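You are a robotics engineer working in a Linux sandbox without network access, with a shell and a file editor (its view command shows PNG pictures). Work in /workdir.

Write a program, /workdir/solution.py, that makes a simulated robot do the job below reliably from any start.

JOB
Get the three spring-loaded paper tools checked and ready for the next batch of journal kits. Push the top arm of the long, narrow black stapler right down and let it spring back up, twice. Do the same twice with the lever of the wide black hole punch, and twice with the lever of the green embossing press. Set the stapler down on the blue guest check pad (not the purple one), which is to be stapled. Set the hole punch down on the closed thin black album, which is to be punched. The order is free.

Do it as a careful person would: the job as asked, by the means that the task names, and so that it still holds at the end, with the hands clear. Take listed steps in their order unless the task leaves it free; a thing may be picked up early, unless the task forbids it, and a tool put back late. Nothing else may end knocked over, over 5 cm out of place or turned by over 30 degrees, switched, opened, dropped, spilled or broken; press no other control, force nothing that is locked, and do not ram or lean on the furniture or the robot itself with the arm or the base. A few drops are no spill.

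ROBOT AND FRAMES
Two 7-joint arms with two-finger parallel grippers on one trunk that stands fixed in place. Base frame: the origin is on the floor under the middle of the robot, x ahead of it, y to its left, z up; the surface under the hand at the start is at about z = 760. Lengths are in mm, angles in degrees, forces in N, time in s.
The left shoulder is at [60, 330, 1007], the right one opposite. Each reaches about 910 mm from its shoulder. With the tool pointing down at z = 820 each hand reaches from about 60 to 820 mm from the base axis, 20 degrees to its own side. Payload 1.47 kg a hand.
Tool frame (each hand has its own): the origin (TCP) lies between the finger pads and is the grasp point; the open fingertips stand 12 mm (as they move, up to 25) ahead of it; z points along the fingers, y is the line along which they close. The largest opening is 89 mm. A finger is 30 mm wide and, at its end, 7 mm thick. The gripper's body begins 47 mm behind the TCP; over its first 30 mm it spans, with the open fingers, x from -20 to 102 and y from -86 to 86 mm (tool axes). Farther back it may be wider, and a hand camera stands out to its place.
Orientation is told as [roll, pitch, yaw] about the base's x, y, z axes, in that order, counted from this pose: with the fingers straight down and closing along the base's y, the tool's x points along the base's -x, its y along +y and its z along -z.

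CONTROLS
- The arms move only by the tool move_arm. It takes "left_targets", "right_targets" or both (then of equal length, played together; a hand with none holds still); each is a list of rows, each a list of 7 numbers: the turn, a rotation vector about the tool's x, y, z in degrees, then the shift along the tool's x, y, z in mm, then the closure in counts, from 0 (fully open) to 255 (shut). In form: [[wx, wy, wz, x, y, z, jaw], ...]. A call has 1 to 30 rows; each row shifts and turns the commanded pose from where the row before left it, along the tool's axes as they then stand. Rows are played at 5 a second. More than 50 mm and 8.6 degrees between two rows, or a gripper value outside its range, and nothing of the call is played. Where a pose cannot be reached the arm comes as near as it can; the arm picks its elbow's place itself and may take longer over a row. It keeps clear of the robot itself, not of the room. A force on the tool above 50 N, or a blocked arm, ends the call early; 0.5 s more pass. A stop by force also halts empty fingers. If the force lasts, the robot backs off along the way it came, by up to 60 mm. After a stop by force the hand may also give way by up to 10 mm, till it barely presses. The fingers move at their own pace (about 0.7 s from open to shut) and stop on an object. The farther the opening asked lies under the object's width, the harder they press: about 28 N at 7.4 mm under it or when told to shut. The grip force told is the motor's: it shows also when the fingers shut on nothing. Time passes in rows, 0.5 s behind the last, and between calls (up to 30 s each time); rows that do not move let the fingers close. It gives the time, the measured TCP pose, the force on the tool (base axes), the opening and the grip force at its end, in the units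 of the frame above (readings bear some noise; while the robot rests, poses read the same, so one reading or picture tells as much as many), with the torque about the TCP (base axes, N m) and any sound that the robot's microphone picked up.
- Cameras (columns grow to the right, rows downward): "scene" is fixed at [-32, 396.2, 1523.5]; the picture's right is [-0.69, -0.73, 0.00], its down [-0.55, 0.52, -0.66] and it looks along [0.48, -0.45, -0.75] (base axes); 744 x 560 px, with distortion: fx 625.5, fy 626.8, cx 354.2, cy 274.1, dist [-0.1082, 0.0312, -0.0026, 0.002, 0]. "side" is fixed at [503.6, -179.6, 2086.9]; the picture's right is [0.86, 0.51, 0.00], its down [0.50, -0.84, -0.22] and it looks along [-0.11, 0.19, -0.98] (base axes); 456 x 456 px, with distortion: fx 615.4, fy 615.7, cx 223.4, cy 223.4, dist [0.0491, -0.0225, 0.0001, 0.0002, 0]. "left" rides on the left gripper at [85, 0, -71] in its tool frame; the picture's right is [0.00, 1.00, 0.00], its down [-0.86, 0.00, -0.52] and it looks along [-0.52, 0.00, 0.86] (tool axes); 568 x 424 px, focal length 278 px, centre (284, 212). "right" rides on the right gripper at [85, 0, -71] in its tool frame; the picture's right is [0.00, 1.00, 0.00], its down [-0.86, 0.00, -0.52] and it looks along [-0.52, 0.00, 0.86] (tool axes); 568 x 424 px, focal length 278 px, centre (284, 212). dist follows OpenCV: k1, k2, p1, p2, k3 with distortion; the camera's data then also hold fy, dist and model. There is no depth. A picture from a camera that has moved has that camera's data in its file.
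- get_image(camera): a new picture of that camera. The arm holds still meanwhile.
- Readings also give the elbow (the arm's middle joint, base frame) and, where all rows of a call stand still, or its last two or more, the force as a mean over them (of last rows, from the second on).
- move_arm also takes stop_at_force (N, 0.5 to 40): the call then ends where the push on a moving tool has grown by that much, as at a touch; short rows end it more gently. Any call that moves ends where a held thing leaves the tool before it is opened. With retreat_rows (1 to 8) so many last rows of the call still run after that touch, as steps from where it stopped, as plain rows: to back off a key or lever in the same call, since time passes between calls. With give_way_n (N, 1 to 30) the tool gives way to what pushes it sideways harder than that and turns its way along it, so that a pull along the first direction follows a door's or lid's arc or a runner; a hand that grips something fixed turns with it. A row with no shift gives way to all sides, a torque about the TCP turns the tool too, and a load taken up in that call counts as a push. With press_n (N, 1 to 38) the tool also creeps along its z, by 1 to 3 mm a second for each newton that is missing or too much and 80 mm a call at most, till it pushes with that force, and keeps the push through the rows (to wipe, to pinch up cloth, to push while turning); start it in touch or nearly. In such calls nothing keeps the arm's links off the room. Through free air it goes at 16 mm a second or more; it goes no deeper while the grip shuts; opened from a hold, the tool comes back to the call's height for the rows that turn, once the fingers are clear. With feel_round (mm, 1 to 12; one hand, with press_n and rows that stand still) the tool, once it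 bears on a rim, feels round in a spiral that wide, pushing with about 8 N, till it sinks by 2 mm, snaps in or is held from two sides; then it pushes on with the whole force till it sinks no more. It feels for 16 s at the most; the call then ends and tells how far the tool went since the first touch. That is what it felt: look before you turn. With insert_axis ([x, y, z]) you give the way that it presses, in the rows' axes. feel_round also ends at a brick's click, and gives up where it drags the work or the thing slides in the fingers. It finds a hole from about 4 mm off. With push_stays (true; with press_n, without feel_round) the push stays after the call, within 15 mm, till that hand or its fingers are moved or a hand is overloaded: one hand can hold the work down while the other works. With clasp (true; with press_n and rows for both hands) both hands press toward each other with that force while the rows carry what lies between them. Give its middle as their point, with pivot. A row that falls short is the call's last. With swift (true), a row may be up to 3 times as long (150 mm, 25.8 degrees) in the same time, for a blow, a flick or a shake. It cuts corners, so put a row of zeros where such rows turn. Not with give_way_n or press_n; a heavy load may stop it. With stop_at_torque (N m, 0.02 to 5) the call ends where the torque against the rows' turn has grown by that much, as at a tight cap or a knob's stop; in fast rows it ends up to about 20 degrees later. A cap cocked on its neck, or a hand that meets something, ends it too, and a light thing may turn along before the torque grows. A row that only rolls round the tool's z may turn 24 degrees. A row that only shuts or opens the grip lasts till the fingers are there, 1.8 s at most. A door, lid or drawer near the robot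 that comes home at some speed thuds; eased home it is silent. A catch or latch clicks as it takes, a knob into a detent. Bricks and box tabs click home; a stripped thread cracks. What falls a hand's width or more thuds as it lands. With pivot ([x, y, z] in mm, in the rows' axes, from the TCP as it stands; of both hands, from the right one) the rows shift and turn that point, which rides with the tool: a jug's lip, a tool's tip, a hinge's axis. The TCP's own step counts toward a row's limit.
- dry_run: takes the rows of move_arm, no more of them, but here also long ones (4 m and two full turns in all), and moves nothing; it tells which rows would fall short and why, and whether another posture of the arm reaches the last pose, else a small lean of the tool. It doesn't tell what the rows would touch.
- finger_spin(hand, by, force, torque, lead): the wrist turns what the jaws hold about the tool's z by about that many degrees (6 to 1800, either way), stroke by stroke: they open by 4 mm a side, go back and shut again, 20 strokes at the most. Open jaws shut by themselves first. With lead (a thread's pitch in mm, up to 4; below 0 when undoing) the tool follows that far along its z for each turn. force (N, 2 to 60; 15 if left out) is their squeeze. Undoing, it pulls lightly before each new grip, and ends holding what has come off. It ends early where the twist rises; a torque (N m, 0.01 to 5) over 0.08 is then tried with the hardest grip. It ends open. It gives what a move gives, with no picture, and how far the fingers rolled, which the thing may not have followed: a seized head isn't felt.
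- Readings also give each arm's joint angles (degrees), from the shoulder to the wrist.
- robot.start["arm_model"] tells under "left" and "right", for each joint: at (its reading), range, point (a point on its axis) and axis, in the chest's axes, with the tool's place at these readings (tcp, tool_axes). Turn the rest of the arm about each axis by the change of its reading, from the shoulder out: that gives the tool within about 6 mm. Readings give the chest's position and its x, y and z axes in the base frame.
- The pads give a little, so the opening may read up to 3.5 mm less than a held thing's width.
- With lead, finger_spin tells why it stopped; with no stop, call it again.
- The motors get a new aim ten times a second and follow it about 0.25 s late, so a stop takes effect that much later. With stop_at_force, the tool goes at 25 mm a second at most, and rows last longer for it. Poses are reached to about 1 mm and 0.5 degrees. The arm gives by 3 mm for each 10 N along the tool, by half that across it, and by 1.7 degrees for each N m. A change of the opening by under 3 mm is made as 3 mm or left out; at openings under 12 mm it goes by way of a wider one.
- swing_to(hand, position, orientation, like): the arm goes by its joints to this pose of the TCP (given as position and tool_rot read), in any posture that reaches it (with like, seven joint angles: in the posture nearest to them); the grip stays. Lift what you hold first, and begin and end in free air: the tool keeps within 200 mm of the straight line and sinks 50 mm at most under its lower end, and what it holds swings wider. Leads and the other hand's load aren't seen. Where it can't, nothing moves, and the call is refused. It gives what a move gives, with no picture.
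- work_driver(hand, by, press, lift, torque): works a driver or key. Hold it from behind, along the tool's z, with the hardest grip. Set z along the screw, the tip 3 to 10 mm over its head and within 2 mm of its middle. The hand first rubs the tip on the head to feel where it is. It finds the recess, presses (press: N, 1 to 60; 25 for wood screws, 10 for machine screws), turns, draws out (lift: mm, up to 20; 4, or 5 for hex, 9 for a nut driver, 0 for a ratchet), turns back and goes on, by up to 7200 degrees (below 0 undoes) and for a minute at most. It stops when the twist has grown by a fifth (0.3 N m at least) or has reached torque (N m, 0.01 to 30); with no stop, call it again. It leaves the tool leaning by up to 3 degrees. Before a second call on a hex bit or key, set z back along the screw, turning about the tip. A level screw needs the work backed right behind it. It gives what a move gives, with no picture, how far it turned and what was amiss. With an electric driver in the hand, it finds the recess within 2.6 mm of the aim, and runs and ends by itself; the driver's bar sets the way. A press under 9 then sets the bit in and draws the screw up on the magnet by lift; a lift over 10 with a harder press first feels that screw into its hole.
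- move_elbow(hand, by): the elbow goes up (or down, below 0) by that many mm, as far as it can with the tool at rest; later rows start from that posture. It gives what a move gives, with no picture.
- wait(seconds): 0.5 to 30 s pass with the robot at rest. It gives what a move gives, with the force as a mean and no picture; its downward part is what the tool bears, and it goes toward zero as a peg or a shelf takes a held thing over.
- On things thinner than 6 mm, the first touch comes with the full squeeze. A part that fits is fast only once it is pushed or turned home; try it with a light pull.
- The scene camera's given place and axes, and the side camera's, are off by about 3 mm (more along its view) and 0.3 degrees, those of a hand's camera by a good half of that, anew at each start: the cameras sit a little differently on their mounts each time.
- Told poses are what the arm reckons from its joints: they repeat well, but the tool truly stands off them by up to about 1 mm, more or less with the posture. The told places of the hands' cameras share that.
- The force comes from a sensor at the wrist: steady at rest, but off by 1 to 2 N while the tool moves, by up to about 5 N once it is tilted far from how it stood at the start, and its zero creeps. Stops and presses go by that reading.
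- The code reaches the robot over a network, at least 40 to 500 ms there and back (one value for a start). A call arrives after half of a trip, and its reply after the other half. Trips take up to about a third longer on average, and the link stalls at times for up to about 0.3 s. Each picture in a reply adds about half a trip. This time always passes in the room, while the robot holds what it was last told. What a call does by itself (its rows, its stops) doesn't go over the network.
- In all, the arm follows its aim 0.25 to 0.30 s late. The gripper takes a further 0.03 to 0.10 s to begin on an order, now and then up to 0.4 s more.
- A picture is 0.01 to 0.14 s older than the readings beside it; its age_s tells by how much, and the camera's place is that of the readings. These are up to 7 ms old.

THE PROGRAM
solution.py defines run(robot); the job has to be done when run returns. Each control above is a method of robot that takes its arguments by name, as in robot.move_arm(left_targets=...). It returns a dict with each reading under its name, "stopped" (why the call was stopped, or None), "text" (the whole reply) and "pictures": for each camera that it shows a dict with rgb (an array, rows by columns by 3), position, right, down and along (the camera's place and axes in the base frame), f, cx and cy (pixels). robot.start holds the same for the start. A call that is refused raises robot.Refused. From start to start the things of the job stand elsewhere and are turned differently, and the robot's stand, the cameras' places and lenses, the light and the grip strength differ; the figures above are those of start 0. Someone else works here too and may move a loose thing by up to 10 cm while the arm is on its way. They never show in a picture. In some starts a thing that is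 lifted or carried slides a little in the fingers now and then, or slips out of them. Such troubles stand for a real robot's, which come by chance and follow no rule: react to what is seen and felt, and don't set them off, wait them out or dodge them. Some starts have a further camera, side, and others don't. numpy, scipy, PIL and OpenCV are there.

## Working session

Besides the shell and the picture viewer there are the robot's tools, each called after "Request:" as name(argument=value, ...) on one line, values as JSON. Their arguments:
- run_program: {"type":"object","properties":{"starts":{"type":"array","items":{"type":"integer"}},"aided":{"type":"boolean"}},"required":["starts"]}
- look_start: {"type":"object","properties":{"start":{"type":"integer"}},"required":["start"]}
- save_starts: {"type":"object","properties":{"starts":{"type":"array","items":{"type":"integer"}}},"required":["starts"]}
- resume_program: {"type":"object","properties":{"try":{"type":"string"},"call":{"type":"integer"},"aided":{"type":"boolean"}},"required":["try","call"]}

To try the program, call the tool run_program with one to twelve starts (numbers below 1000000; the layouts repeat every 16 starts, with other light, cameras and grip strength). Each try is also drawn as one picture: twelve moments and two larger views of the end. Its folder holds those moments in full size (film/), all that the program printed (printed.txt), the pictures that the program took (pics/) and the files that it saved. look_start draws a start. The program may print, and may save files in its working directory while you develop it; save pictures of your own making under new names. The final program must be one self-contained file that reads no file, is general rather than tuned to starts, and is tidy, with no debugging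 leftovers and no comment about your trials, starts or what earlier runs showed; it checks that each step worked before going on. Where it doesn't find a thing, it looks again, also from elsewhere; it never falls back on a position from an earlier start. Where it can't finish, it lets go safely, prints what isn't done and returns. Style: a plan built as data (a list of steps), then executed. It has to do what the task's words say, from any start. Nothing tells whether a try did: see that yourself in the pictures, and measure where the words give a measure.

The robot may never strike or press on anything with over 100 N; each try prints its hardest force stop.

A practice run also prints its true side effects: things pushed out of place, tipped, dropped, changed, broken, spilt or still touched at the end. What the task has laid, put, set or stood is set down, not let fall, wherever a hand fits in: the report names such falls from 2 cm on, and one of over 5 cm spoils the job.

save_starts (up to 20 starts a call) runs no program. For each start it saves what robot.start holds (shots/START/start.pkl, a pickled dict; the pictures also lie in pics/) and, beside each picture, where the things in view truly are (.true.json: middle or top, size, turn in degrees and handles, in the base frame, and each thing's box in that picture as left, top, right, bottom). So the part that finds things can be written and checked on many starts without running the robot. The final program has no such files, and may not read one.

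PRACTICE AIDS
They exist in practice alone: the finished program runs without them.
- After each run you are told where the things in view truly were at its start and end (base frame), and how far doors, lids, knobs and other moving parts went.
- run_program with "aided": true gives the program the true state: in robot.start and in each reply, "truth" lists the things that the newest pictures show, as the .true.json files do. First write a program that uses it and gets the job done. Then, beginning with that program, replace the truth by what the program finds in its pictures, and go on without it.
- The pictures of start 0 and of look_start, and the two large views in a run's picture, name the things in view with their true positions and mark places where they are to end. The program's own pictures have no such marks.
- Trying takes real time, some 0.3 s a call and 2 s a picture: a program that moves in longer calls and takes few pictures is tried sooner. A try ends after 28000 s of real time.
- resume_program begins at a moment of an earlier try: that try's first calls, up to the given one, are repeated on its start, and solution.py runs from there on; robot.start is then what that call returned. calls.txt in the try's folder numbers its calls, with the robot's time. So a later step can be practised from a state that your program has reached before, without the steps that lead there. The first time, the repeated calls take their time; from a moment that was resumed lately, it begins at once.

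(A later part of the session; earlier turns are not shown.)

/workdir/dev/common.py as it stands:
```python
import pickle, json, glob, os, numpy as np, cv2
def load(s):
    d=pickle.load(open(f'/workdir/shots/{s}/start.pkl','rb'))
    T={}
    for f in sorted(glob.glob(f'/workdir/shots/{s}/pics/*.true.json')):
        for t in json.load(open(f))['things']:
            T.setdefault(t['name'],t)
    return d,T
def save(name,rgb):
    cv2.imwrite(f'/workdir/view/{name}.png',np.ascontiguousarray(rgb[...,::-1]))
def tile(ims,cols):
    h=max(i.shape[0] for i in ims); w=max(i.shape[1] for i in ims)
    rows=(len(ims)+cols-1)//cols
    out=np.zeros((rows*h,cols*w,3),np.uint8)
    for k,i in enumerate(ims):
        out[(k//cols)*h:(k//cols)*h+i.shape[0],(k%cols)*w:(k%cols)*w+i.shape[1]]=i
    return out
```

View /workdir/view/scenes0.png

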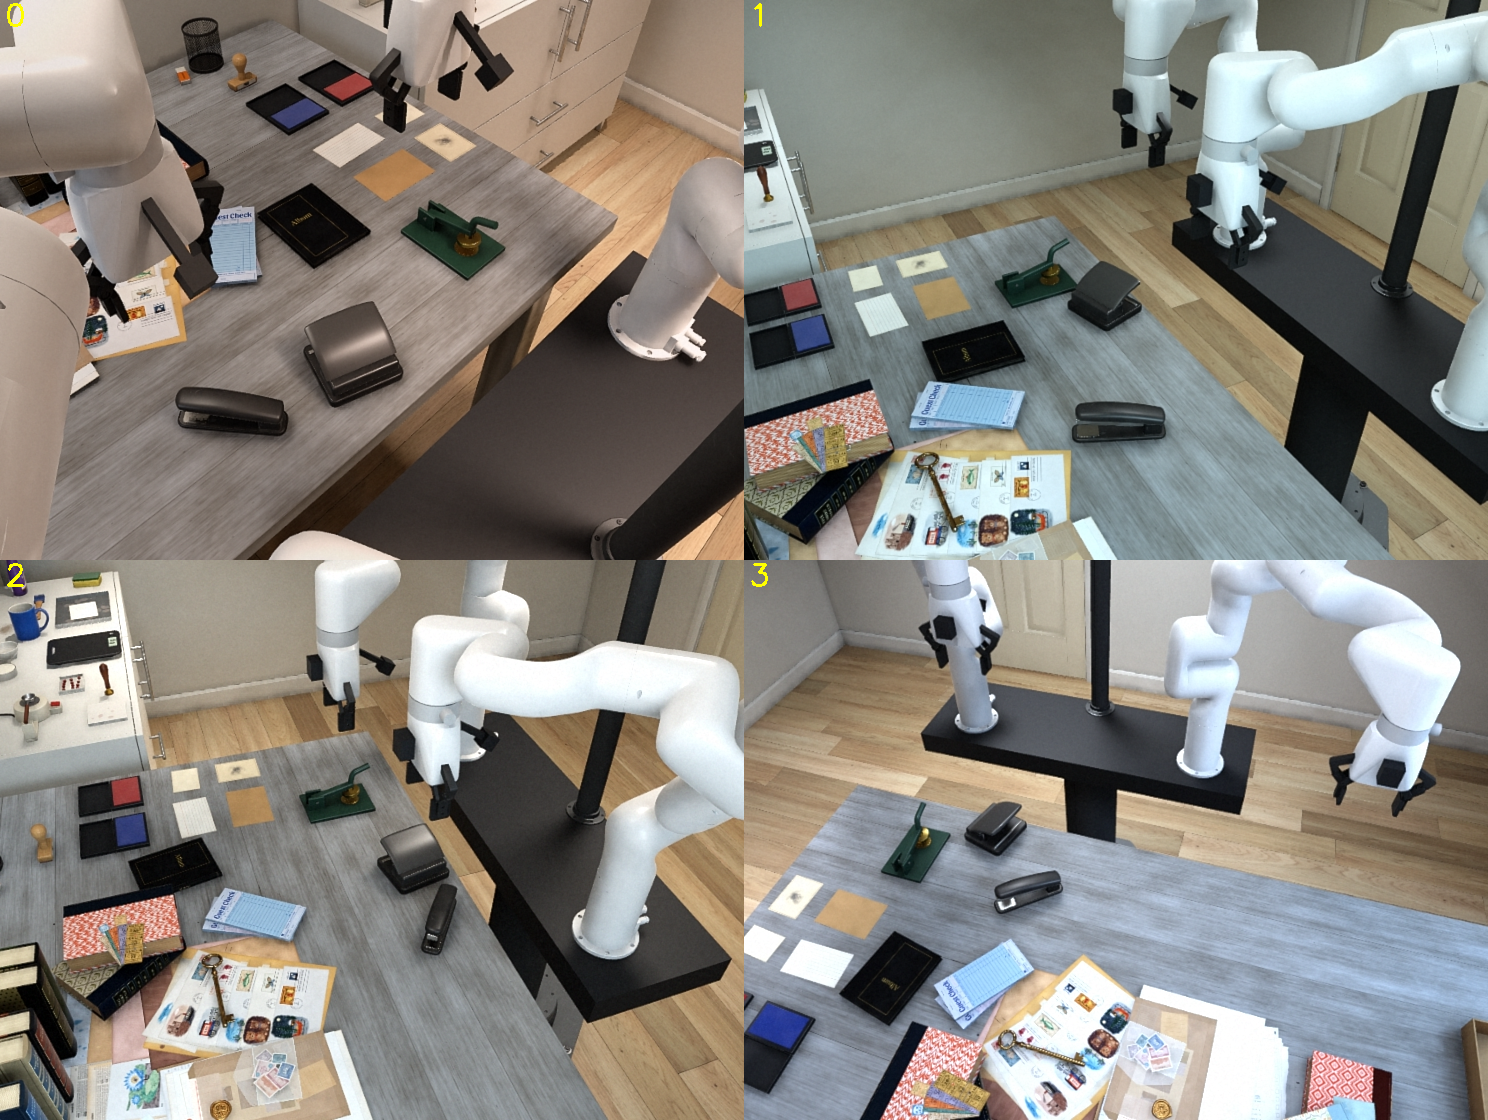

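View /workdir/view/scenes1.png

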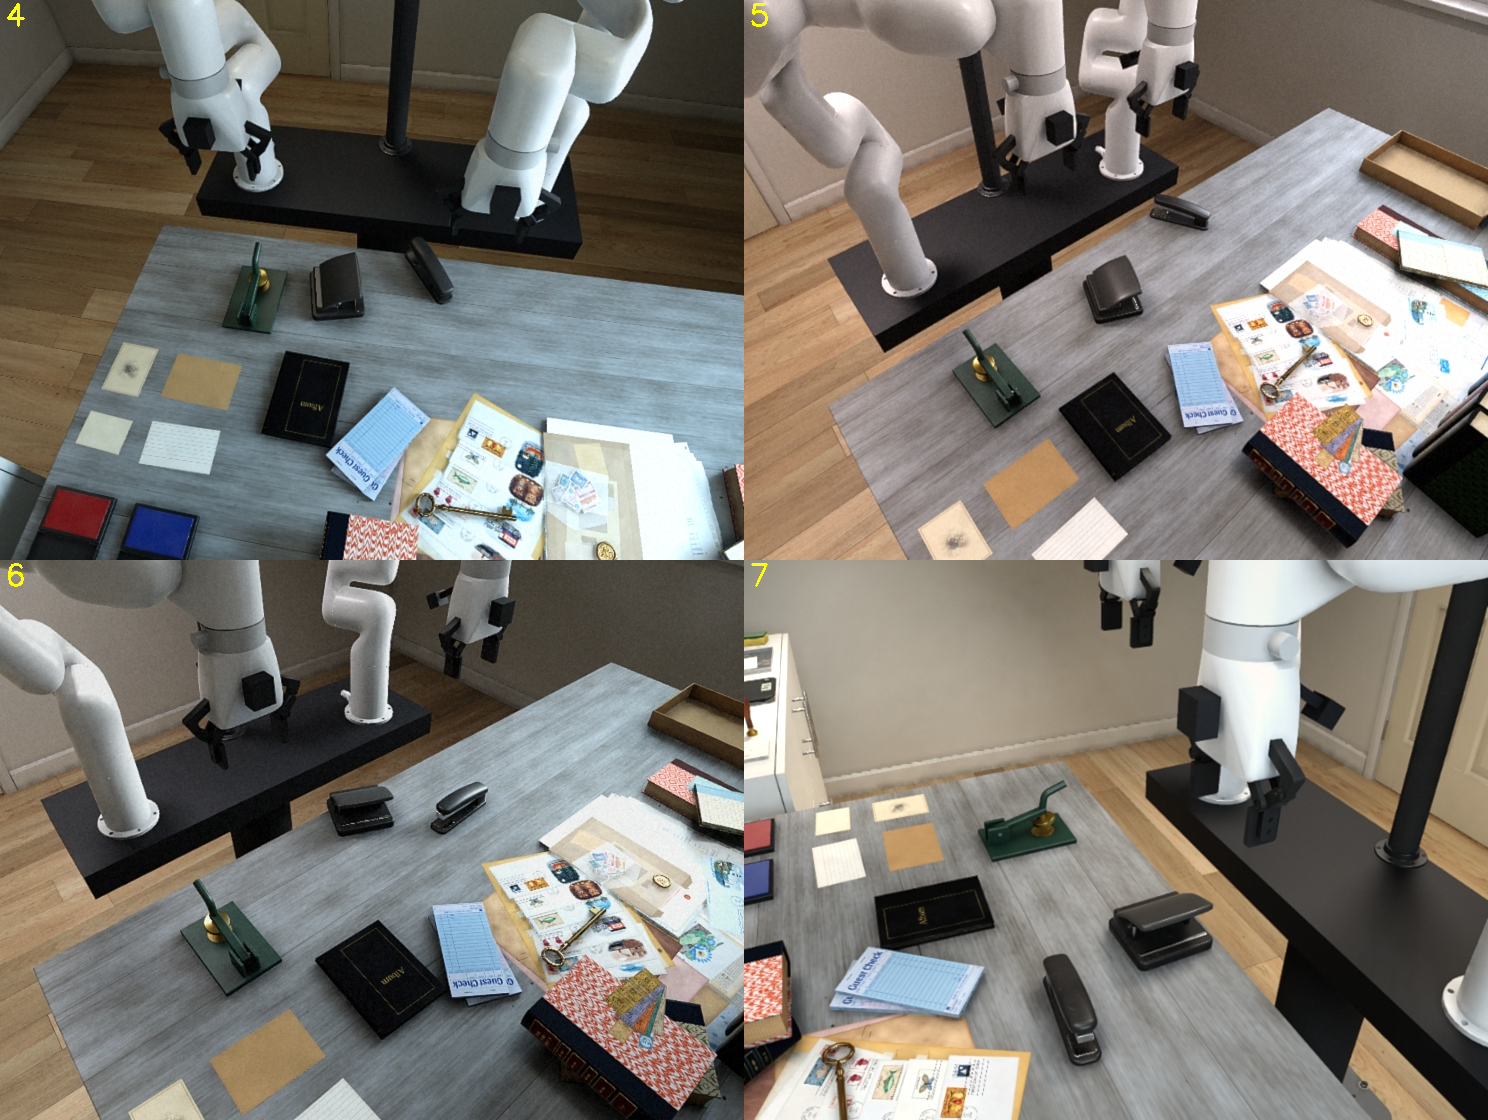

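View /workdir/view/scenes2.png

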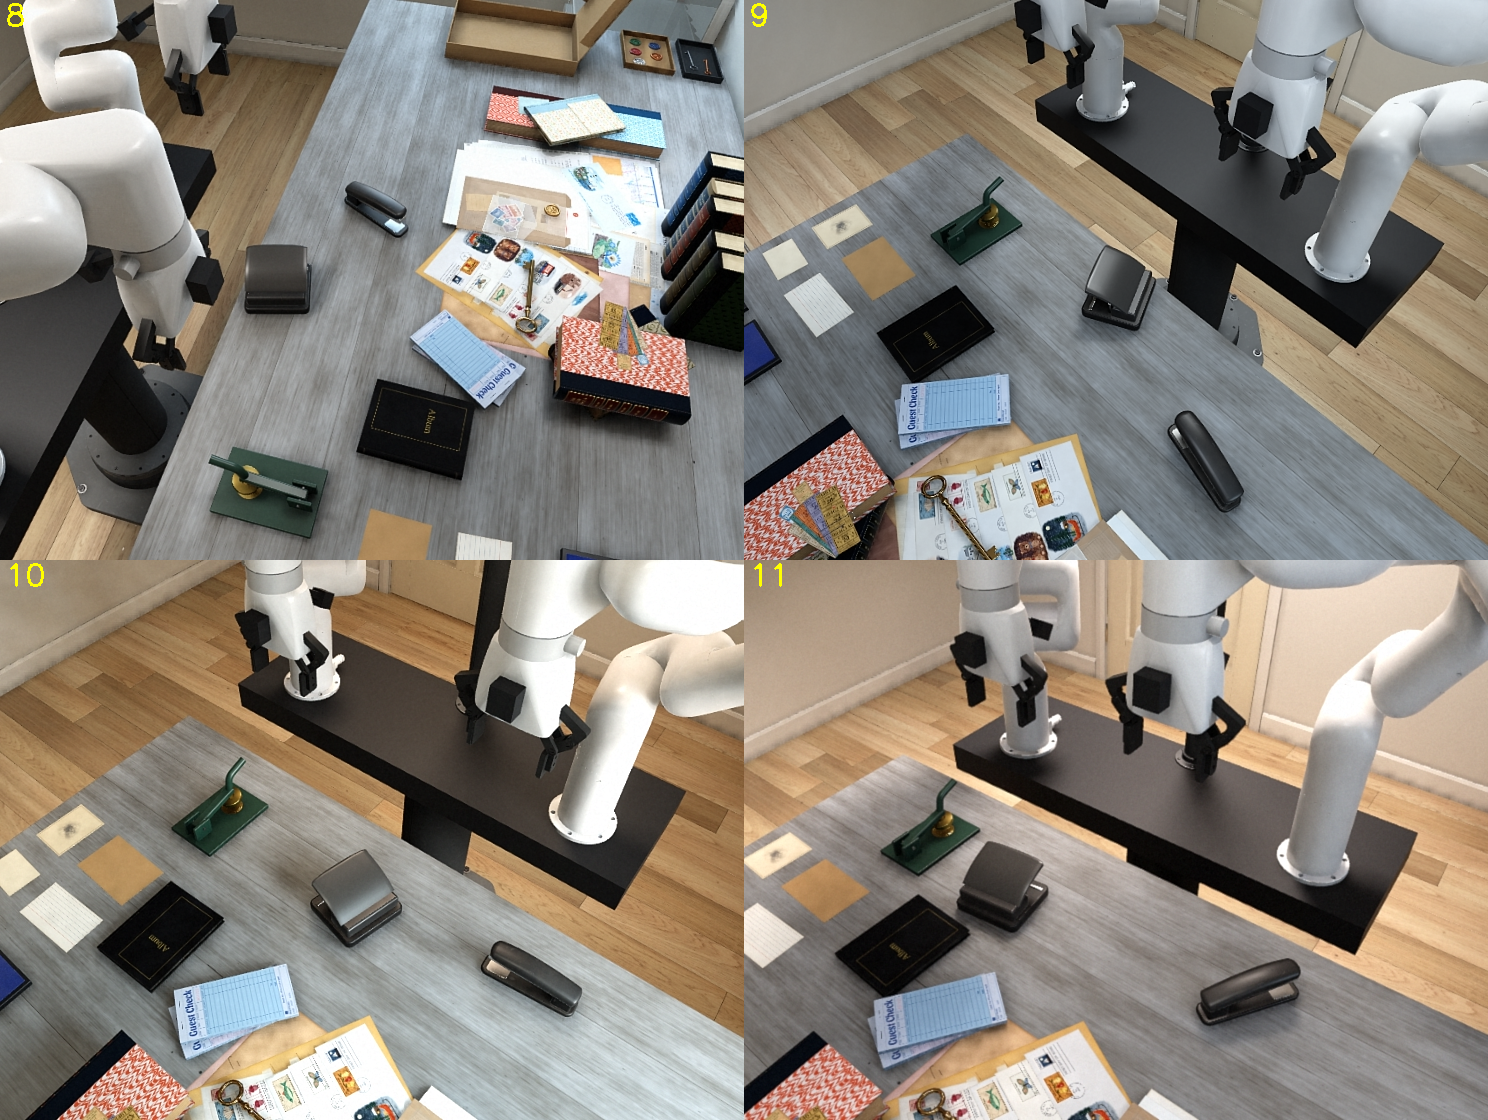

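View /workdir/view/scenes3.png

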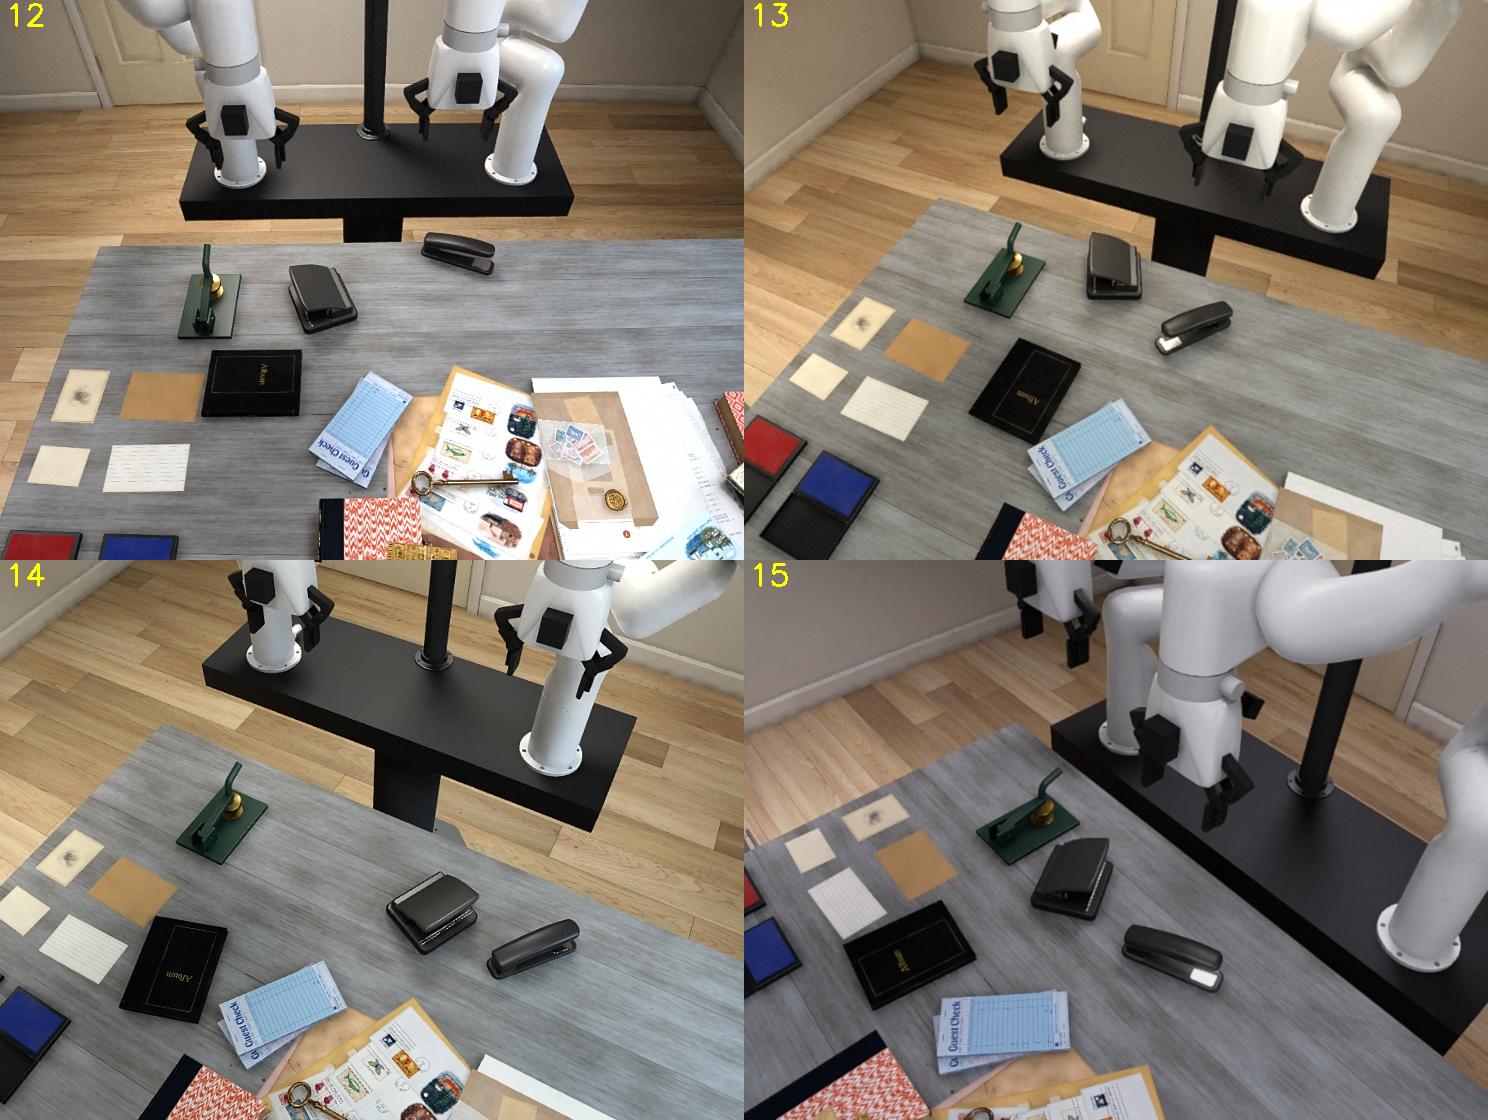

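```bash
cd /workdir; cat > dev/lib.py <<'E'
import pickle, time
import numpy as np, cv2
from scipy.spatial.transform import Rotation as Rot
np.set_printoptions(precision=1,suppress=True,linewidth=160)
DOWN=np.diag([-1.,1.,-1.])
def rpy2R(r): return Rot.from_euler('xyz',r,degrees=True).as_matrix()@DOWN
def R2rpy(R): return Rot.from_matrix(R@DOWN).as_euler('xyz',degrees=True)
def Rz(a): return Rot.from_euler('z',a,degrees=True).as_matrix()
def unit(v): v=np.asarray(v,float); return v/np.linalg.norm(v)
class B:
    def __init__(s,robot):
        s.r=robot; s.last=robot.start; s.jaw={'left':0,'right':0}; s.shots=[]; s.truth={}
        s.note(robot.start)
    def note(s,rep):
        if 'left_position' in rep: s.last=rep
        for t in rep.get('truth',[]) or []:
            s.truth[t['name']]=t
        return rep
    def pose(s,h): return np.array(s.last[h+'_position'],float),rpy2R(s.last[h+'_tool_rot'])
    def rows(s,h,p,R,jaw=None,step=45,ang=8,frm=None):
        p0,R0=frm or s.pose(h)
        if R is None: R=R0
        p=np.array(p,float)
        if jaw is not None: s.jaw[h]=jaw
        w=Rot.from_matrix(R0.T@R).as_rotvec(degrees=True)
        n=int(max(1,np.ceil(np.linalg.norm(p-p0)/step),np.ceil(np.linalg.norm(w)/ang)))
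        out=[];Rk=R0
        for k in range(n):
            out.append([*map(float,w/n),*map(float,Rk.T@(p-p0)/n),s.jaw[h]])
            Rk=Rk@Rot.from_rotvec(w/n,degrees=True).as_matrix()
        return out
    def go(s,h,p,R=None,jaw=None,step=45,ang=8,**kw):
        rows=s.rows(h,p,R,jaw,step,ang)
        for i in range(0,len(rows),30):
            rep=s.note(s.r.move_arm(**{h+'_targets':rows[i:i+30]},**kw))
            if rep['stopped']: break
        q,Q=s.pose(h)
        print(h,'go',np.array(p,float),'err',q-p,'rot',None if R is None else round(np.degrees(Rot.from_matrix(Q.T@R).magnitude()),1),'F',rep[h+'_ft_force'],'T',rep[h+'_wrist_torque'],'w',rep[h+'_width'],rep[h+'_grip_force'],'t',rep['time_s'],rep['stopped'],list(rep.get('pictures',{})))
        return rep
    def swing(s,h,p,R,**kw):
        try:
            rep=s.note(s.r.swing_to(hand=h,position=[float(x) for x in p],orientation=[float(x) for x in R2rpy(R)],**kw))
        except s.r.Refused as e:
            print('refused',e); return None
        print(h,'swing',np.array(p,float),s.pose(h)[0]-p,rep[h+'_joint angles'],rep['stopped'])
        return rep
    def pic(s,c,tag=''):
        rep=s.note(s.r.get_image(camera=c)); p=rep['pictures'][c]; s.shots.append((tag,c,p,dict(s.truth))); return p
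    def dump(s,name): pickle.dump(s.shots,open(name,'wb'))
CAM=np.array([85,0,-71.])
def view_pose(target,azim,elev,dist):
    """tool pose whose camera looks at target along azimuth azim, elev degrees below level"""
    pitch=-(58.9-elev)
    R=Rz(azim)@rpy2R([0,pitch,0])
    along=R@np.array([-0.516,0,0.857])
    return np.array(target)-along*dist-R@CAM,R
E
cat > dev/ex1.py <<'E'
def run(robot):
    b=B(robot)
    print(robot.start.keys()); print(robot.start['truth'] if not isinstance(robot.start['truth'],list) else len(robot.start['truth']))
    t=b.truth['hole punch']; c=np.array(t['centre'])+[0,0,20]
    b.go('right',[400,-400,1100],rpy2R([0,0,0]))
    p,R=b.pose('left')
    rep=robot.move_arm(left_targets=[[0,0,8,40,0,0,0]]); b.note(rep); print(rep['text']); print(rep.keys(), rep['pictures'].keys())
    rep=robot.dry_run(left_targets=[[0,0,0,-900,0,0,0]]); print(rep['text']); print({k:v for k,v in rep.items() if k not in('text','truth')})
    for az,el,d in [(0,88,230),(0,60,230),(-107,60,220),(-107,35,220),(-107,18,220),(-150,25,220),(-197,25,230),(-197,50,220),(-60,30,220)]:
        p,R=view_pose(c,az,el,d)
        q,_=b.pose('left')
        b.go('left',[q[0],q[1],max(q[2],950)])
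        if b.swing('left',[p[0],p[1],max(p[2],950)],R) is None: continue
        b.go('left',p,R,stop_at_force=10)
        b.pic('left',f'punch {az} {el}')
    b.dump('ex1.pkl')
E
cat dev/lib.py dev/ex1.py > solution.py
```

```text
(no output)
```

Request:
run_program(starts=[0], aided=true)

```text
start 0: the program ran to its end; ended at 55 s after 39 calls; force stops 0; side effects: none; picture: runs/002_start0/film.png
truly, at the start (base frame, mm): stapler arm middle [367.0, 240.0, 801.0], turned to -0.0 degrees (shut 0.0, open 9.0); hole punch lever middle [331.0, 59.0, 818.0], turned to -0.0 degrees (shut 0.0, open 16.0); embossing press lever middle [368.0, -230.0, 808.0], turned to -13.0 degrees (shut -13.0, open 0.0); stapler middle [368.0, 241.0, 776.0], turned -138.0 degrees; guest check pad middle [630.0, 53.0, 771.0], turned -126.0 degrees; hole punch middle [321.0, 62.0, 779.0], turned 73.0 degrees; black album middle [576.0, -84.0, 766.0], turned 88.0 degrees; embossing press middle [385.0, -230.0, 781.0], turned -90.0 degrees; sleigh envelope middle [604.0, 276.0, 765.0], turned -113.0 degrees; black album cover middle [576.0, -81.0, 771.0], turned to -0.0 degrees (shut 0.0, open 178.0); grey receipt card middle [624.0, 363.0, 769.0], turned -92.0 degrees; teddy bear envelope middle [643.0, 268.0, 766.0], turned -113.0 degrees; manila tag card middle [624.0, 416.0, 768.0], turned -80.0 degrees; postage stamp middle [661.0, 368.0, 771.0], turned -111.0 degrees; postage stamp middle [656.0, 391.0, 771.0], turned -125.0 degrees; cactus envelope middle [678.0, 255.0, 766.0], turned -114.0 degrees
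truly, at the end (base frame, mm): stapler arm middle [367.0, 240.0, 801.0], turned to -0.0 degrees (shut 0.0, open 9.0); hole punch lever middle [331.0, 59.0, 818.0], turned to -0.0 degrees (shut 0.0, open 16.0); embossing press lever middle [368.0, -230.0, 808.0], turned to -13.0 degrees (shut -13.0, open 0.0); stapler middle [368.0, 241.0, 776.0], turned -138.0 degrees; guest check pad middle [630.0, 53.0, 771.0], turned -126.0 degrees; hole punch middle [321.0, 62.0, 779.0], turned 73.0 degrees; black album middle [576.0, -84.0, 766.0], turned 88.0 degrees; top check of the blue pad middle [625.0, 56.0, 774.0], turned to -0.0 degrees (shut 0.0, open 170.0); embossing press middle [385.0, -230.0, 781.0], turned -90.0 degrees; sleigh envelope middle [604.0, 276.0, 765.0], turned -113.0 degrees; top check of the purple pad middle [633.0, 57.0, 767.0], turned to -0.0 degrees (shut 0.0, open 170.0); framed journal card middle [575.0, -430.0, 760.0], turned -2.0 degrees; black album cover middle [576.0, -81.0, 771.0], turned to -0.0 degrees (shut 0.0, open 178.0); guest check pad middle [638.0, 55.0, 764.0], turned -115.0 degrees; kraft backing card middle [575.0, -285.0, 760.0], turned -92.0 degrees; teddy bear envelope middle [643.0, 268.0, 766.0], turned -113.0 degrees
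truly, parts that move: stapler arm turns from 0 (shut) to 9 (open) degrees: -0 at the start, -0 to -0 on the way, -0 at the end; hole punch lever turns from 0 (shut) to 16 (open) degrees: -0 at the start, -0 to -0 on the way, -0 at the end; embossing press lever turns from -13 (shut) to 0 (open) degrees: -13 at the start, -13 to -13 on the way, -13 at the end; black album cover turns from 0 (shut) to 178 (open) degrees: -0 at the start, -0 to -0 on the way, -0 at the end; top check of the blue pad turns from 0 (shut) to 170 (open) degrees: -0 at the start, -0 to -0 on the way, -0 at the end; top check of the purple pad turns from 0 (shut) to 170 (open) degrees: -0 at the start, -0 to -0 on the way, -0 at the end
] rot 0.4 F [0.0, 0.1, 0.0] T [-0.02, 0.0, 0.0] w 88.8 0.0 t 11.6 None []
left go [288.8  61.7 950. ] err [ 0.4 -0.2  0.5] rot None F [0.2, 0.0, -0.5] T [0.01, 0.03, -0.01] w 88.8 0.1 t 12.6 None []
left swing [328.7  87.1 950. ] [ 0.  -0.1  0.2] [-32.3, -48.6, 61.6, 136.1, 41.5, 76.3, 79.8] None
left go [328.7  87.1 917.1] err [-0.3  0.4 -0.2] rot 0.1 F [0.0, 0.3, 0.3] T [-0.04, 0.01, 0.0] w 88.8 0.1 t 19.6 None []
left go [328.4  87.5 950. ] err [ 0.3 -0.2  0.1] rot None F [0.3, 0.5, 0.1] T [-0.07, 0.04, -0.01] w 88.8 0.1 t 20.6 None []
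left swing [342.5 132.5 950. ] [-0.1  0.   0. ] [-28.3, -35.2, 42.3, 144.4, 48.6, 75.2, 62.0] None
left go [342.5 132.5 894.9] err [-0.1 -0.2 -0.2] rot 0.2 F [-0.6, -0.5, -1.0] T [0.02, -0.05, 0.02] w 88.8 0.0 t 24.6 None []
left go [342.4 132.3 950. ] err [0.1 0.8 0.5] rot None F [-0.7, 0.0, -1.3] T [-0.05, -0.06, 0.02] w 88.8 0.1 t 25.8 None []
left swing [349.8 156.2 950. ] [-0.2 -0.1 -0.2] [-28.4, -24.5, 31.2, 145.2, 51.9, 79.4, 50.6] None
left go [349.8 156.2 869.2] err [-1.  -0.4  0. ] rot 0.2 F [-1.2, -0.5, -1.4] T [-0.05, -0.07, 0.08] w 88.8 0.1 t 30.7 None []
left go [348.8 155.8 950. ] err [ 0.6  0.5 -0.2] rot None F [-1.5, -1.1, -1.9] T [-0.06, -0.1, 0.09] w 88.8 0.1 t 31.9 None []
left swing [398.3 106.6 950. ] [ 0.1  0.2 -0.1] [-1.2, 6.0, 20.9, 114.9, 23.4, 83.6, 42.3] None
left go [398.3 106.6 880.7] err [ 0.2  0.1 -0.4] rot 0.3 F [0.4, -0.9, -1.3] T [0.06, 0.16, -0.08] w 88.8 0.1 t 36.7 None []
left go [398.5 106.7 950. ] err [0.3 0.1 0.4] rot None F [0.2, -0.6, -1.7] T [0.0, 0.16, -0.06] w 88.8 0.1 t 37.9 None []
left swing [415.   33.3 950. ] [0.2 0.3 0.3] [28.2, 27.3, 8.1, 83.6, 7.1, 101.6, 18.9] None
left go [415.   33.3 884.9] err [ 0.2 -0.2  0.3] rot 0.3 F [0.9, -0.3, -0.8] T [0.05, 0.17, 0.0] w 88.8 0.1 t 42.6 None []
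left go [415.2  33.1 950. ] err [-0.6 -0.1 -1.3] rot None F [1.1, -0.2, -0.9] T [0.04, 0.22, 0.01] w 88.8 0.0 t 43.8 None []
left swing [365.3  48.4 950. ] [-0.5  0.5  0. ] [39.2, -3.0, 1.6, 121.9, 4.0, 69.4, 22.2] None
left go [365.3  48.4 910.7] err [ 0.4 -0.8 -0.5] rot 0.2 F [0.4, 0.0, -0.1] T [0.01, 0.07, 0.01] w 88.8 0.0 t 47.6 None []
left go [365.7  47.6 950. ] err [-0.5  0.7  1.1] rot None F [0.7, 0.1, -0.1] T [-0.01, 0.11, -0.01] w 88.8 0.0 t 48.6 None []
left swing [280.1 132.8 950. ] [ 0.5  0.4 -0.4] [-15.6, -78.6, 40.1, 167.5, 66.4, 77.8, 109.0] None
left go [280.1 132.8 888.1] err [-0.2 -0.   0.4] rot 0.2 F [-1.8, 0.0, -0.2] T [-0.02, -0.23, 0.11] w 88.8 0.0 t 54.8 None []
```

```bash
cd /workdir; ls runs/002_start0 runs/002_start0/pics; head -c 5000 runs/002_start0/printed.txt; head -20 runs/002_start0/calls.txt; python3 - <<'E'
import sys; sys.path.insert(0,'dev')
from common import *
S=pickle.load(open('runs/002_start0/ex1.pkl','rb'))
ims=[]
for tag,c,p,T in S:
    im=p['rgb'][::-1,::-1].copy()
    im=(255*(im/255.)**0.65).astype(np.uint8)
    cv2.putText(im,tag,(5,25),0,.7,(255,255,0),2); ims.append(im)
save('a',tile(ims,3))
E
```

```text
runs/002_start0:
calls.txt
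ex1.pkl
film
film.png
pics
printed.txt
solution.py

runs/002_start0/pics:
000_left.json
000_left.png
000_right.json
000_right.png
000_scene.json
000_scene.png
000_side.json
000_side.png
008_left.json
008_left.png
013_left.json
013_left.png
018_left.json
018_left.png
023_left.json
023_left.png
028_left.json
028_left.png
033_left.json
033_left.png
038_left.json
038_left.png
042_left.json
042_left.png
048_left.json
048_left.png
dict_keys(['stopped', 'text', 'time_s', 'left_position', 'left_tool_rot', 'left_ft_force', 'left_wrist_torque', 'left_width', 'left_grip_force', 'left_joint angles', 'left_elbow', 'right_position', 'right_tool_rot', 'right_ft_force', 'right_wrist_torque', 'right_width', 'right_grip_force', 'right_joint angles', 'right_elbow', 'chest position', 'chest axes', 'truth', 'pictures', 'arm_model'])
16
right go [ 400. -400. 1100.] err [-0.4  0.6 -0.1] rot 0.2 F [0.1, 0.0, 0.1] T [0.02, 0.01, 0.0] w 88.8 0.1 t 2.2 None []
time_s: 3.0
left_position: [338.5, 266.8, 1067.5]
left_tool_rot: [0.0, -0.1, -7.8]
left_ft_force: [-0.2, 0.2, -0.1]
left_wrist_torque: [-0.01, -0.01, 0.01]
left_width: 88.8
left_grip_force: 0.1
left_joint angles: [63.9, -48.7, -32.4, 132.1, -23.8, 91.5, -147.2]
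left_elbow: [1.9, 513.8, 1234.0]
right_position: [399.7, -399.7, 1100.0]
right_tool_rot: [0.0, -0.1, 0.0]
right_ft_force: [-0.2, 0.4, -0.2]
right_wrist_torque: [-0.06, -0.02, 0.01]
right_width: 88.8
right_grip_force: 0.0
right_joint angles: [43.2, -35.2, -38.2, 118.3, -20.9, 90.7, -169.8]
right_elbow: [-16.0, -446.0, 1270.0]
left joints allow a turn about the tool's z of: [90.0, -360.0]
chest position: [-0.2, 0.1, 1007.0]
chest axes: [[1.0, 0.0, 0.0001], [0.0, 1.0, -0.0001], [-0.0001, 0.0001, 1.0]]
dict_keys(['stopped', 'text', 'time_s', 'left_position', 'left_tool_rot', 'left_ft_force', 'left_wrist_torque', 'left_width', 'left_grip_force', 'left_joint angles', 'left_elbow', 'right_position', 'right_tool_rot', 'right_ft_force', 'right_wrist_torque', 'right_width', 'right_grip_force', 'right_joint angles', 'right_elbow', "left joints allow a turn about the tool's z of", 'chest position', 'chest axes', 'truth', 'pictures']) dict_keys([])
left hand would fall short: row 1 (row 1: joint 1 at its end (1 is at the shoulder); short by 539.0 mm and 0.0 degrees; no clear posture reaches the last pose from here)
{'stopped': None, 'left hand would fall short': 'row 1 (row 1: joint 1 at its end (1 is at the shoulder); short by 539.0 mm and 0.0 degrees; no clear posture reaches the last pose from here)', 'pictures': {}}
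left go [ 338.5  266.8 1067.5] err [ 0.2  0.3 -0.1] rot None F [-0.1, 0.1, -0.1] T [-0.01, -0.01, 0.0] w 88.8 0.1 t 4.0 None []
left swing [352.9  62.  950. ] [-0.2 -0.2  0. ] [12.6, 7.0, 21.5, 112.0, 13.6, 86.3, -149.3] None
left go [352.9  62.  925.6] err [0.3 0.2 0.3] rot 0.1 F [0.7, -0.6, -1.2] T [0.06, 0.19, -0.03] w 88.8 0.1 t 7.6 None []
left go [353.2  62.2 950. ] err [-0.2 -0.3 -0.4] rot None F [0.7, -0.4, -1.4] T [0.05, 0.19, -0.03] w 88.8 0.1 t 8.6 None []
left swing [289.7  62.  950. ] [ 0.3  0.5 -0.3] [41.2, -21.2, 7.1, 140.7, 3.6, 61.2, -133.9] None
left go [289.7  62.  925.7] err [-0.9 -0.3 -0.1] rot 0.4 F [0.0, 0.1, 0.0] T [-0.02, 0.0, 0.0] w 88.8 0.0 t 11.6 None []
left go [288.8  61.7 950. ] err [ 0.4 -0.2  0.5] rot None F [0.2, 0.0, -0.5] T [0.01, 0.03, -0.01] w 88.8 0.1 t 12.6 None []
left swing [328.7  87.1 950. ] [ 0.  -0.1  0.2] [-32.3, -48.6, 61.6, 136.1, 41.5, 76.3, 79.8] None
left go [328.7  87.1 917.1] err [-0.3  0.4 -0.2] rot 0.1 F [0.0, 0.3, 0.3] T [-0.04, 0.01, 0.0] w 88.8 0.1 t 19.6 None []
left go [328.4  87.5 950. ] err [ 0.3 -0.2  0.1] rot None F [0.3, 0.5, 0.1] T [-0.07, 0.04, -0.01] w 88.8 0.1 t 20.6 None []
left swing [342.5 132.5 950. ] [-0.1  0.   0. ] [-28.3, -35.2, 42.3, 144.4, 48.6, 75.2, 62.0] None
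left go [342.5 132.5 894.9] err [-0.1 -0.2 -0.2] rot 0.2 F [-0.6, -0.5, -1.0] T [0.02, -0.05, 0.02] w 88.8 0.0 t 24.6 None []
left go [342.4 132.3 950. ] err [0.1 0.8 0.5] rot None F [-0.7, 0.0, -1.3] T [-0.05, -0.06, 0.02] w 88.8 0.1 t 25.8 None []
left swing [349.8 156.2 950. ] [-0.2 -0.1 -0.2] [-28.4, -24.5, 31.2, 145.2, 51.9, 79.4, 50.6] None
left go [349.8 156.2 869.2] err [-1.  -0.4  0. ] rot 0.2 F [-1.2, -0.5, -1.4] T [-0.05, -0.07, 0.08] w 88.8 0.1 t 30.7 None []
left go [348.8 155.8 950. ] err [ 0.6  0.5 -0.2] rot None F [-1.5, -1.1, -1.9] T [-0.06, -0.1, 0.09] w 88.8 0.1 t 31.9 None []
left swing [398.3 106.6 950. ] [ 0.1  0.2 -0.1] [-1.2, 6.0, 20.9, 114.9, 23.4, 83.6, 42.3] None
left go [398.3 106.6 880.7] err [ 0.2  0.1 -0.4] rot 0.3 F [0.4, -0.9, -1.3] T [0.06, 0.16, -0.08] w 88.8 0.1 t 36.7 None []
left go [398.5 106.7 950. ] err [0.3 0.1 0.4] rot None F [0.2, -0.6, -1.7] T [0.0, 0.16, -0.06] w 88.8 0.1 t 37.9 None []
left swing [415.   33.3 950. ] [0.2 0.3 0.3] [28.2, 27.3, 8.1, 83.6, 7.1, 101.6, 18.9] None
left go [415.   33.3 884.9] err [ 0.2 -0.2  0.3] rot 0.3 F [0.9, -0.3, -0.8] T [0.05, 0.17, 0.0] w 88.8 0.1 t 42.6 None []
left go [415.2  33.1 950. ] err [-0.6 -0.1 -1.3] rot None F [1.1, -0.2, -0.9] T [0.04, 0.22, 0.01] w 88.8 0.0 t 43.8 None []
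left swing [365.3  48.4 950. ] [-0.5  0.5  0. ] [39.2, -3.0, 1.6, 121.9, 4.0, 69.4, 22.2] None
left go [365.3  48.4 910.7] err [ 0.4 -0.8 -0.5] rot 0.2 F [0.4, 0.0, -0.1] T [0.01, 0.07, 0.01] w 88.8 0.0 t 47.6 None []
left go [365.7  47.6 950. ] err [-0.5  0.7  1.1] rot None F [0.7, 0.1, -0.1] T [-0.01, 0.11, -0.01] w 88.8 0.0 t 48.6 None []1 2.2 s move_arm
2 3.0 s move_arm
3 3.1 s dry_run
4 4.0 s move_arm
5 6.0 s swing_to
6 7.6 s move_arm
7 7.7 s get_image
8 8.6 s move_arm
9 10.1 s swing_to
10 11.6 s move_arm
11 11.7 s get_image
12 12.6 s move_arm
13 17.6 s swing_to
14 19.6 s move_arm
15 19.7 s get_image
16 20.6 s move_arm
17 21.8 s swing_to
18 24.6 s move_arm
19 24.7 s get_image
20 25.8 s move_arm
```

View /workdir/view/a.png

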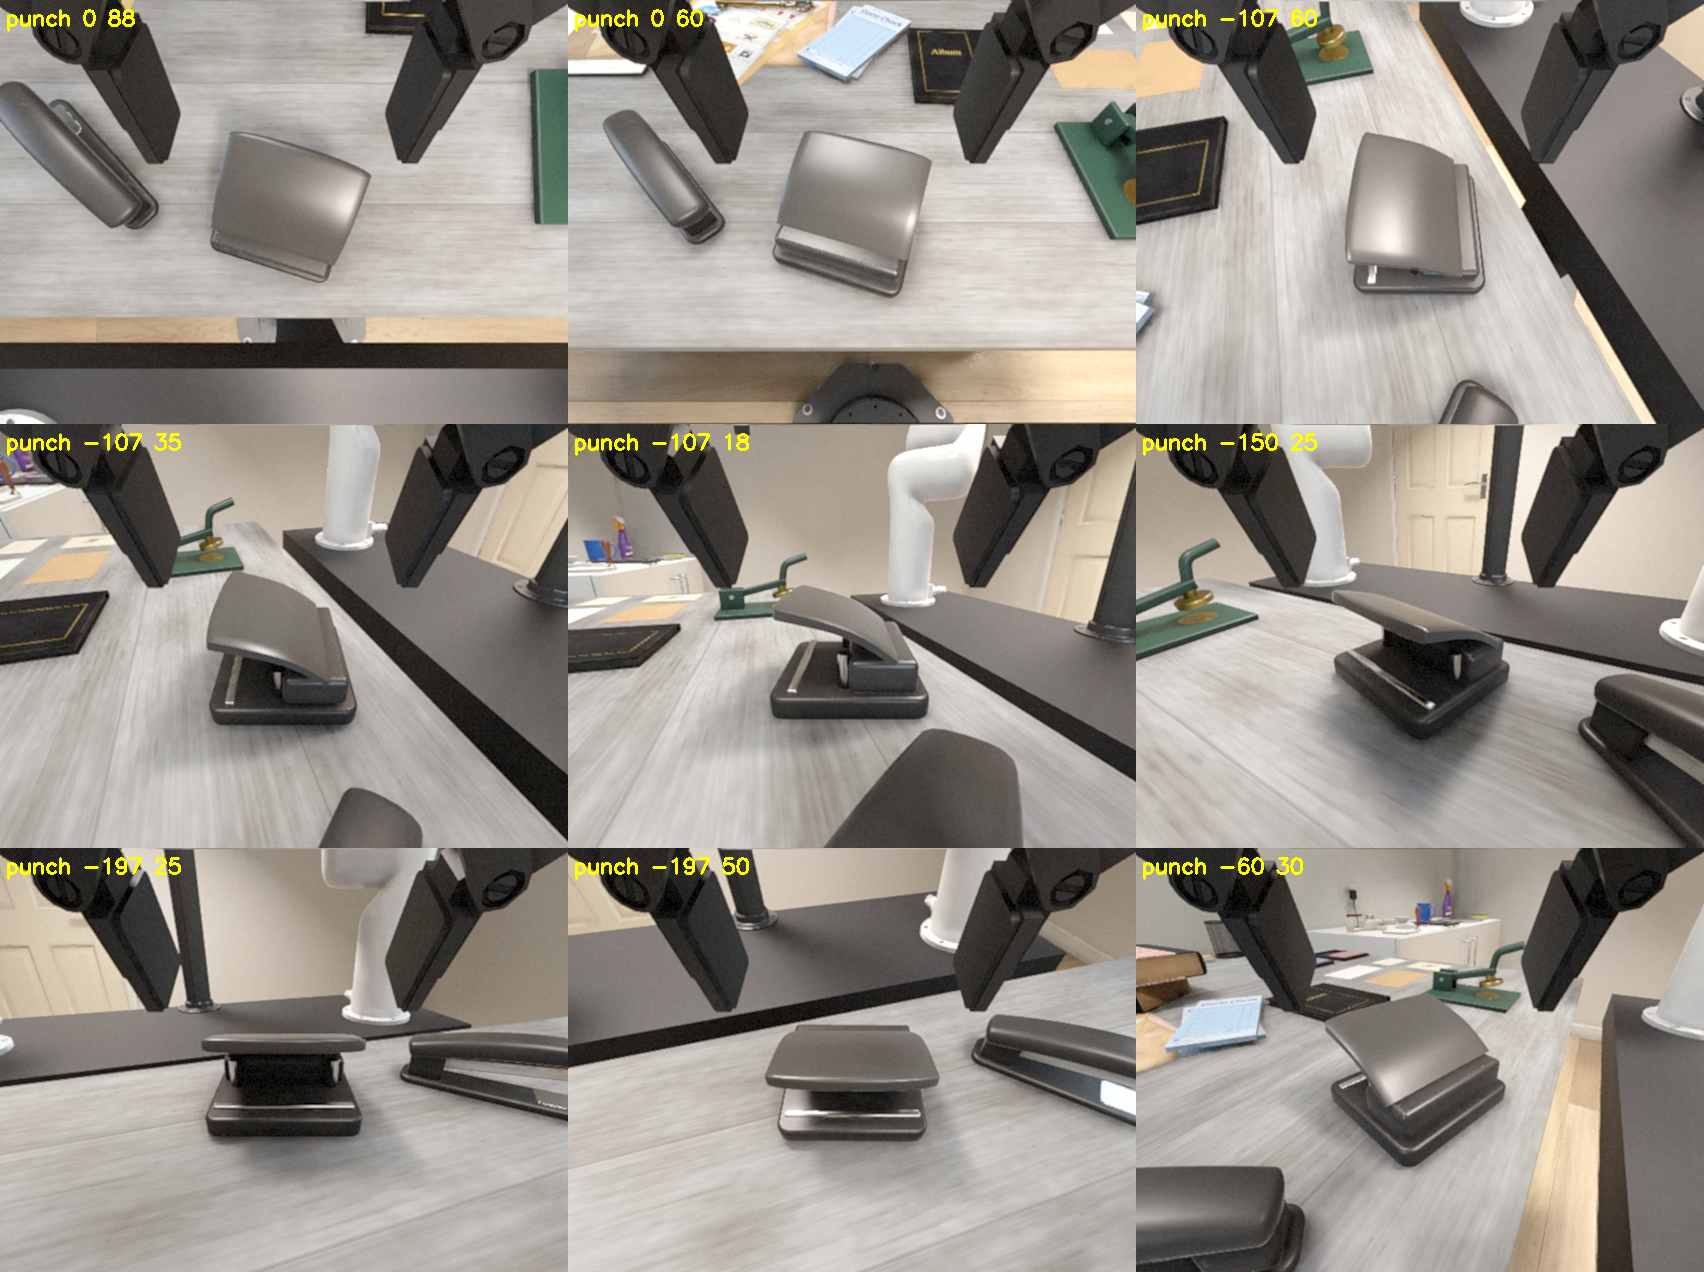

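```bash
cd /workdir; cat >> dev/common.py <<'E'
def project(p,X):
    d=np.asarray(X,float)-p['position']
    z=d@p['along']; x=d@p['right']/z; y=d@p['down']/z
    if 'dist' in p:
        k1,k2,p1,p2,k3=p['dist']; r2=x*x+y*y; g=1+k1*r2+k2*r2**2+k3*r2**3
        x,y=x*g+2*p1*x*y+p2*(r2+2*x*x),y*g+p1*(r2+2*y*y)+2*p2*x*y
    return np.stack([p['f']*x+p['cx'],p.get('fy',p['f'])*y+p['cy']],-1)
def Rz(a):
    c,s=np.cos(np.radians(a)),np.sin(np.radians(a)); return np.array([[c,-s,0],[s,c,0],[0,0,1]])
def rect(p,O,U,V,ur,vr,sc=5,gamma=.6,grid=10):
    u=np.arange(ur[0],ur[1],1/sc); v=np.arange(vr[1],vr[0],-1/sc)
    X=np.asarray(O)+u[None,:,None]*np.asarray(U)+v[:,None,None]*np.asarray(V)
    m=project(p,X).astype(np.float32)
    im=cv2.remap(p['rgb'],m[...,0],m[...,1],cv2.INTER_CUBIC)
    im=(255*(im/255.)**gamma).astype(np.uint8)
    if grid:
      for a in range(int(np.ceil(ur[0]/grid))*grid,ur[1],grid):
        for b in range(int(np.ceil(vr[0]/grid))*grid,vr[1],grid):
            cv2.circle(im,(int((a-ur[0])*sc),int((vr[1]-b)*sc)),2 if a*b==0 else 1,(255,0,0) if a*b==0 else (0,255,0),-1)
        if a%20==0: cv2.putText(im,str(a),(int((a-ur[0])*sc)-8,12),0,.4,(255,255,0),1)
      for b in range(int(np.ceil(vr[0]/grid))*grid,vr[1],grid):
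        cv2.putText(im,str(b),(0,int((vr[1]-b)*sc)+4),0,.4,(255,255,0),1)
    return im
E
python3 - <<'E'
import sys; sys.path.insert(0,'dev')
from common import *
S=pickle.load(open('runs/002_start0/ex1.pkl','rb'))
R=Rz(73); O=np.array([321,62,760.])
ims=[rect(S[4][2],O+R[:,0]*54,R[:,1],R[:,2],(-70,70),(-10,95)),rect(S[3][2],O+R[:,0]*54,R[:,1],R[:,2],(-70,70),(-10,95)),
 rect(S[6][2],O-R[:,1]*52,R[:,0],R[:,2],(-70,70),(-10,95)),rect(S[0][2],O+R[:,2]*72,R[:,0],R[:,1],(-70,70),(-65,50))]
save('a',tile(ims,2))
E
```

```text
(no output)
```

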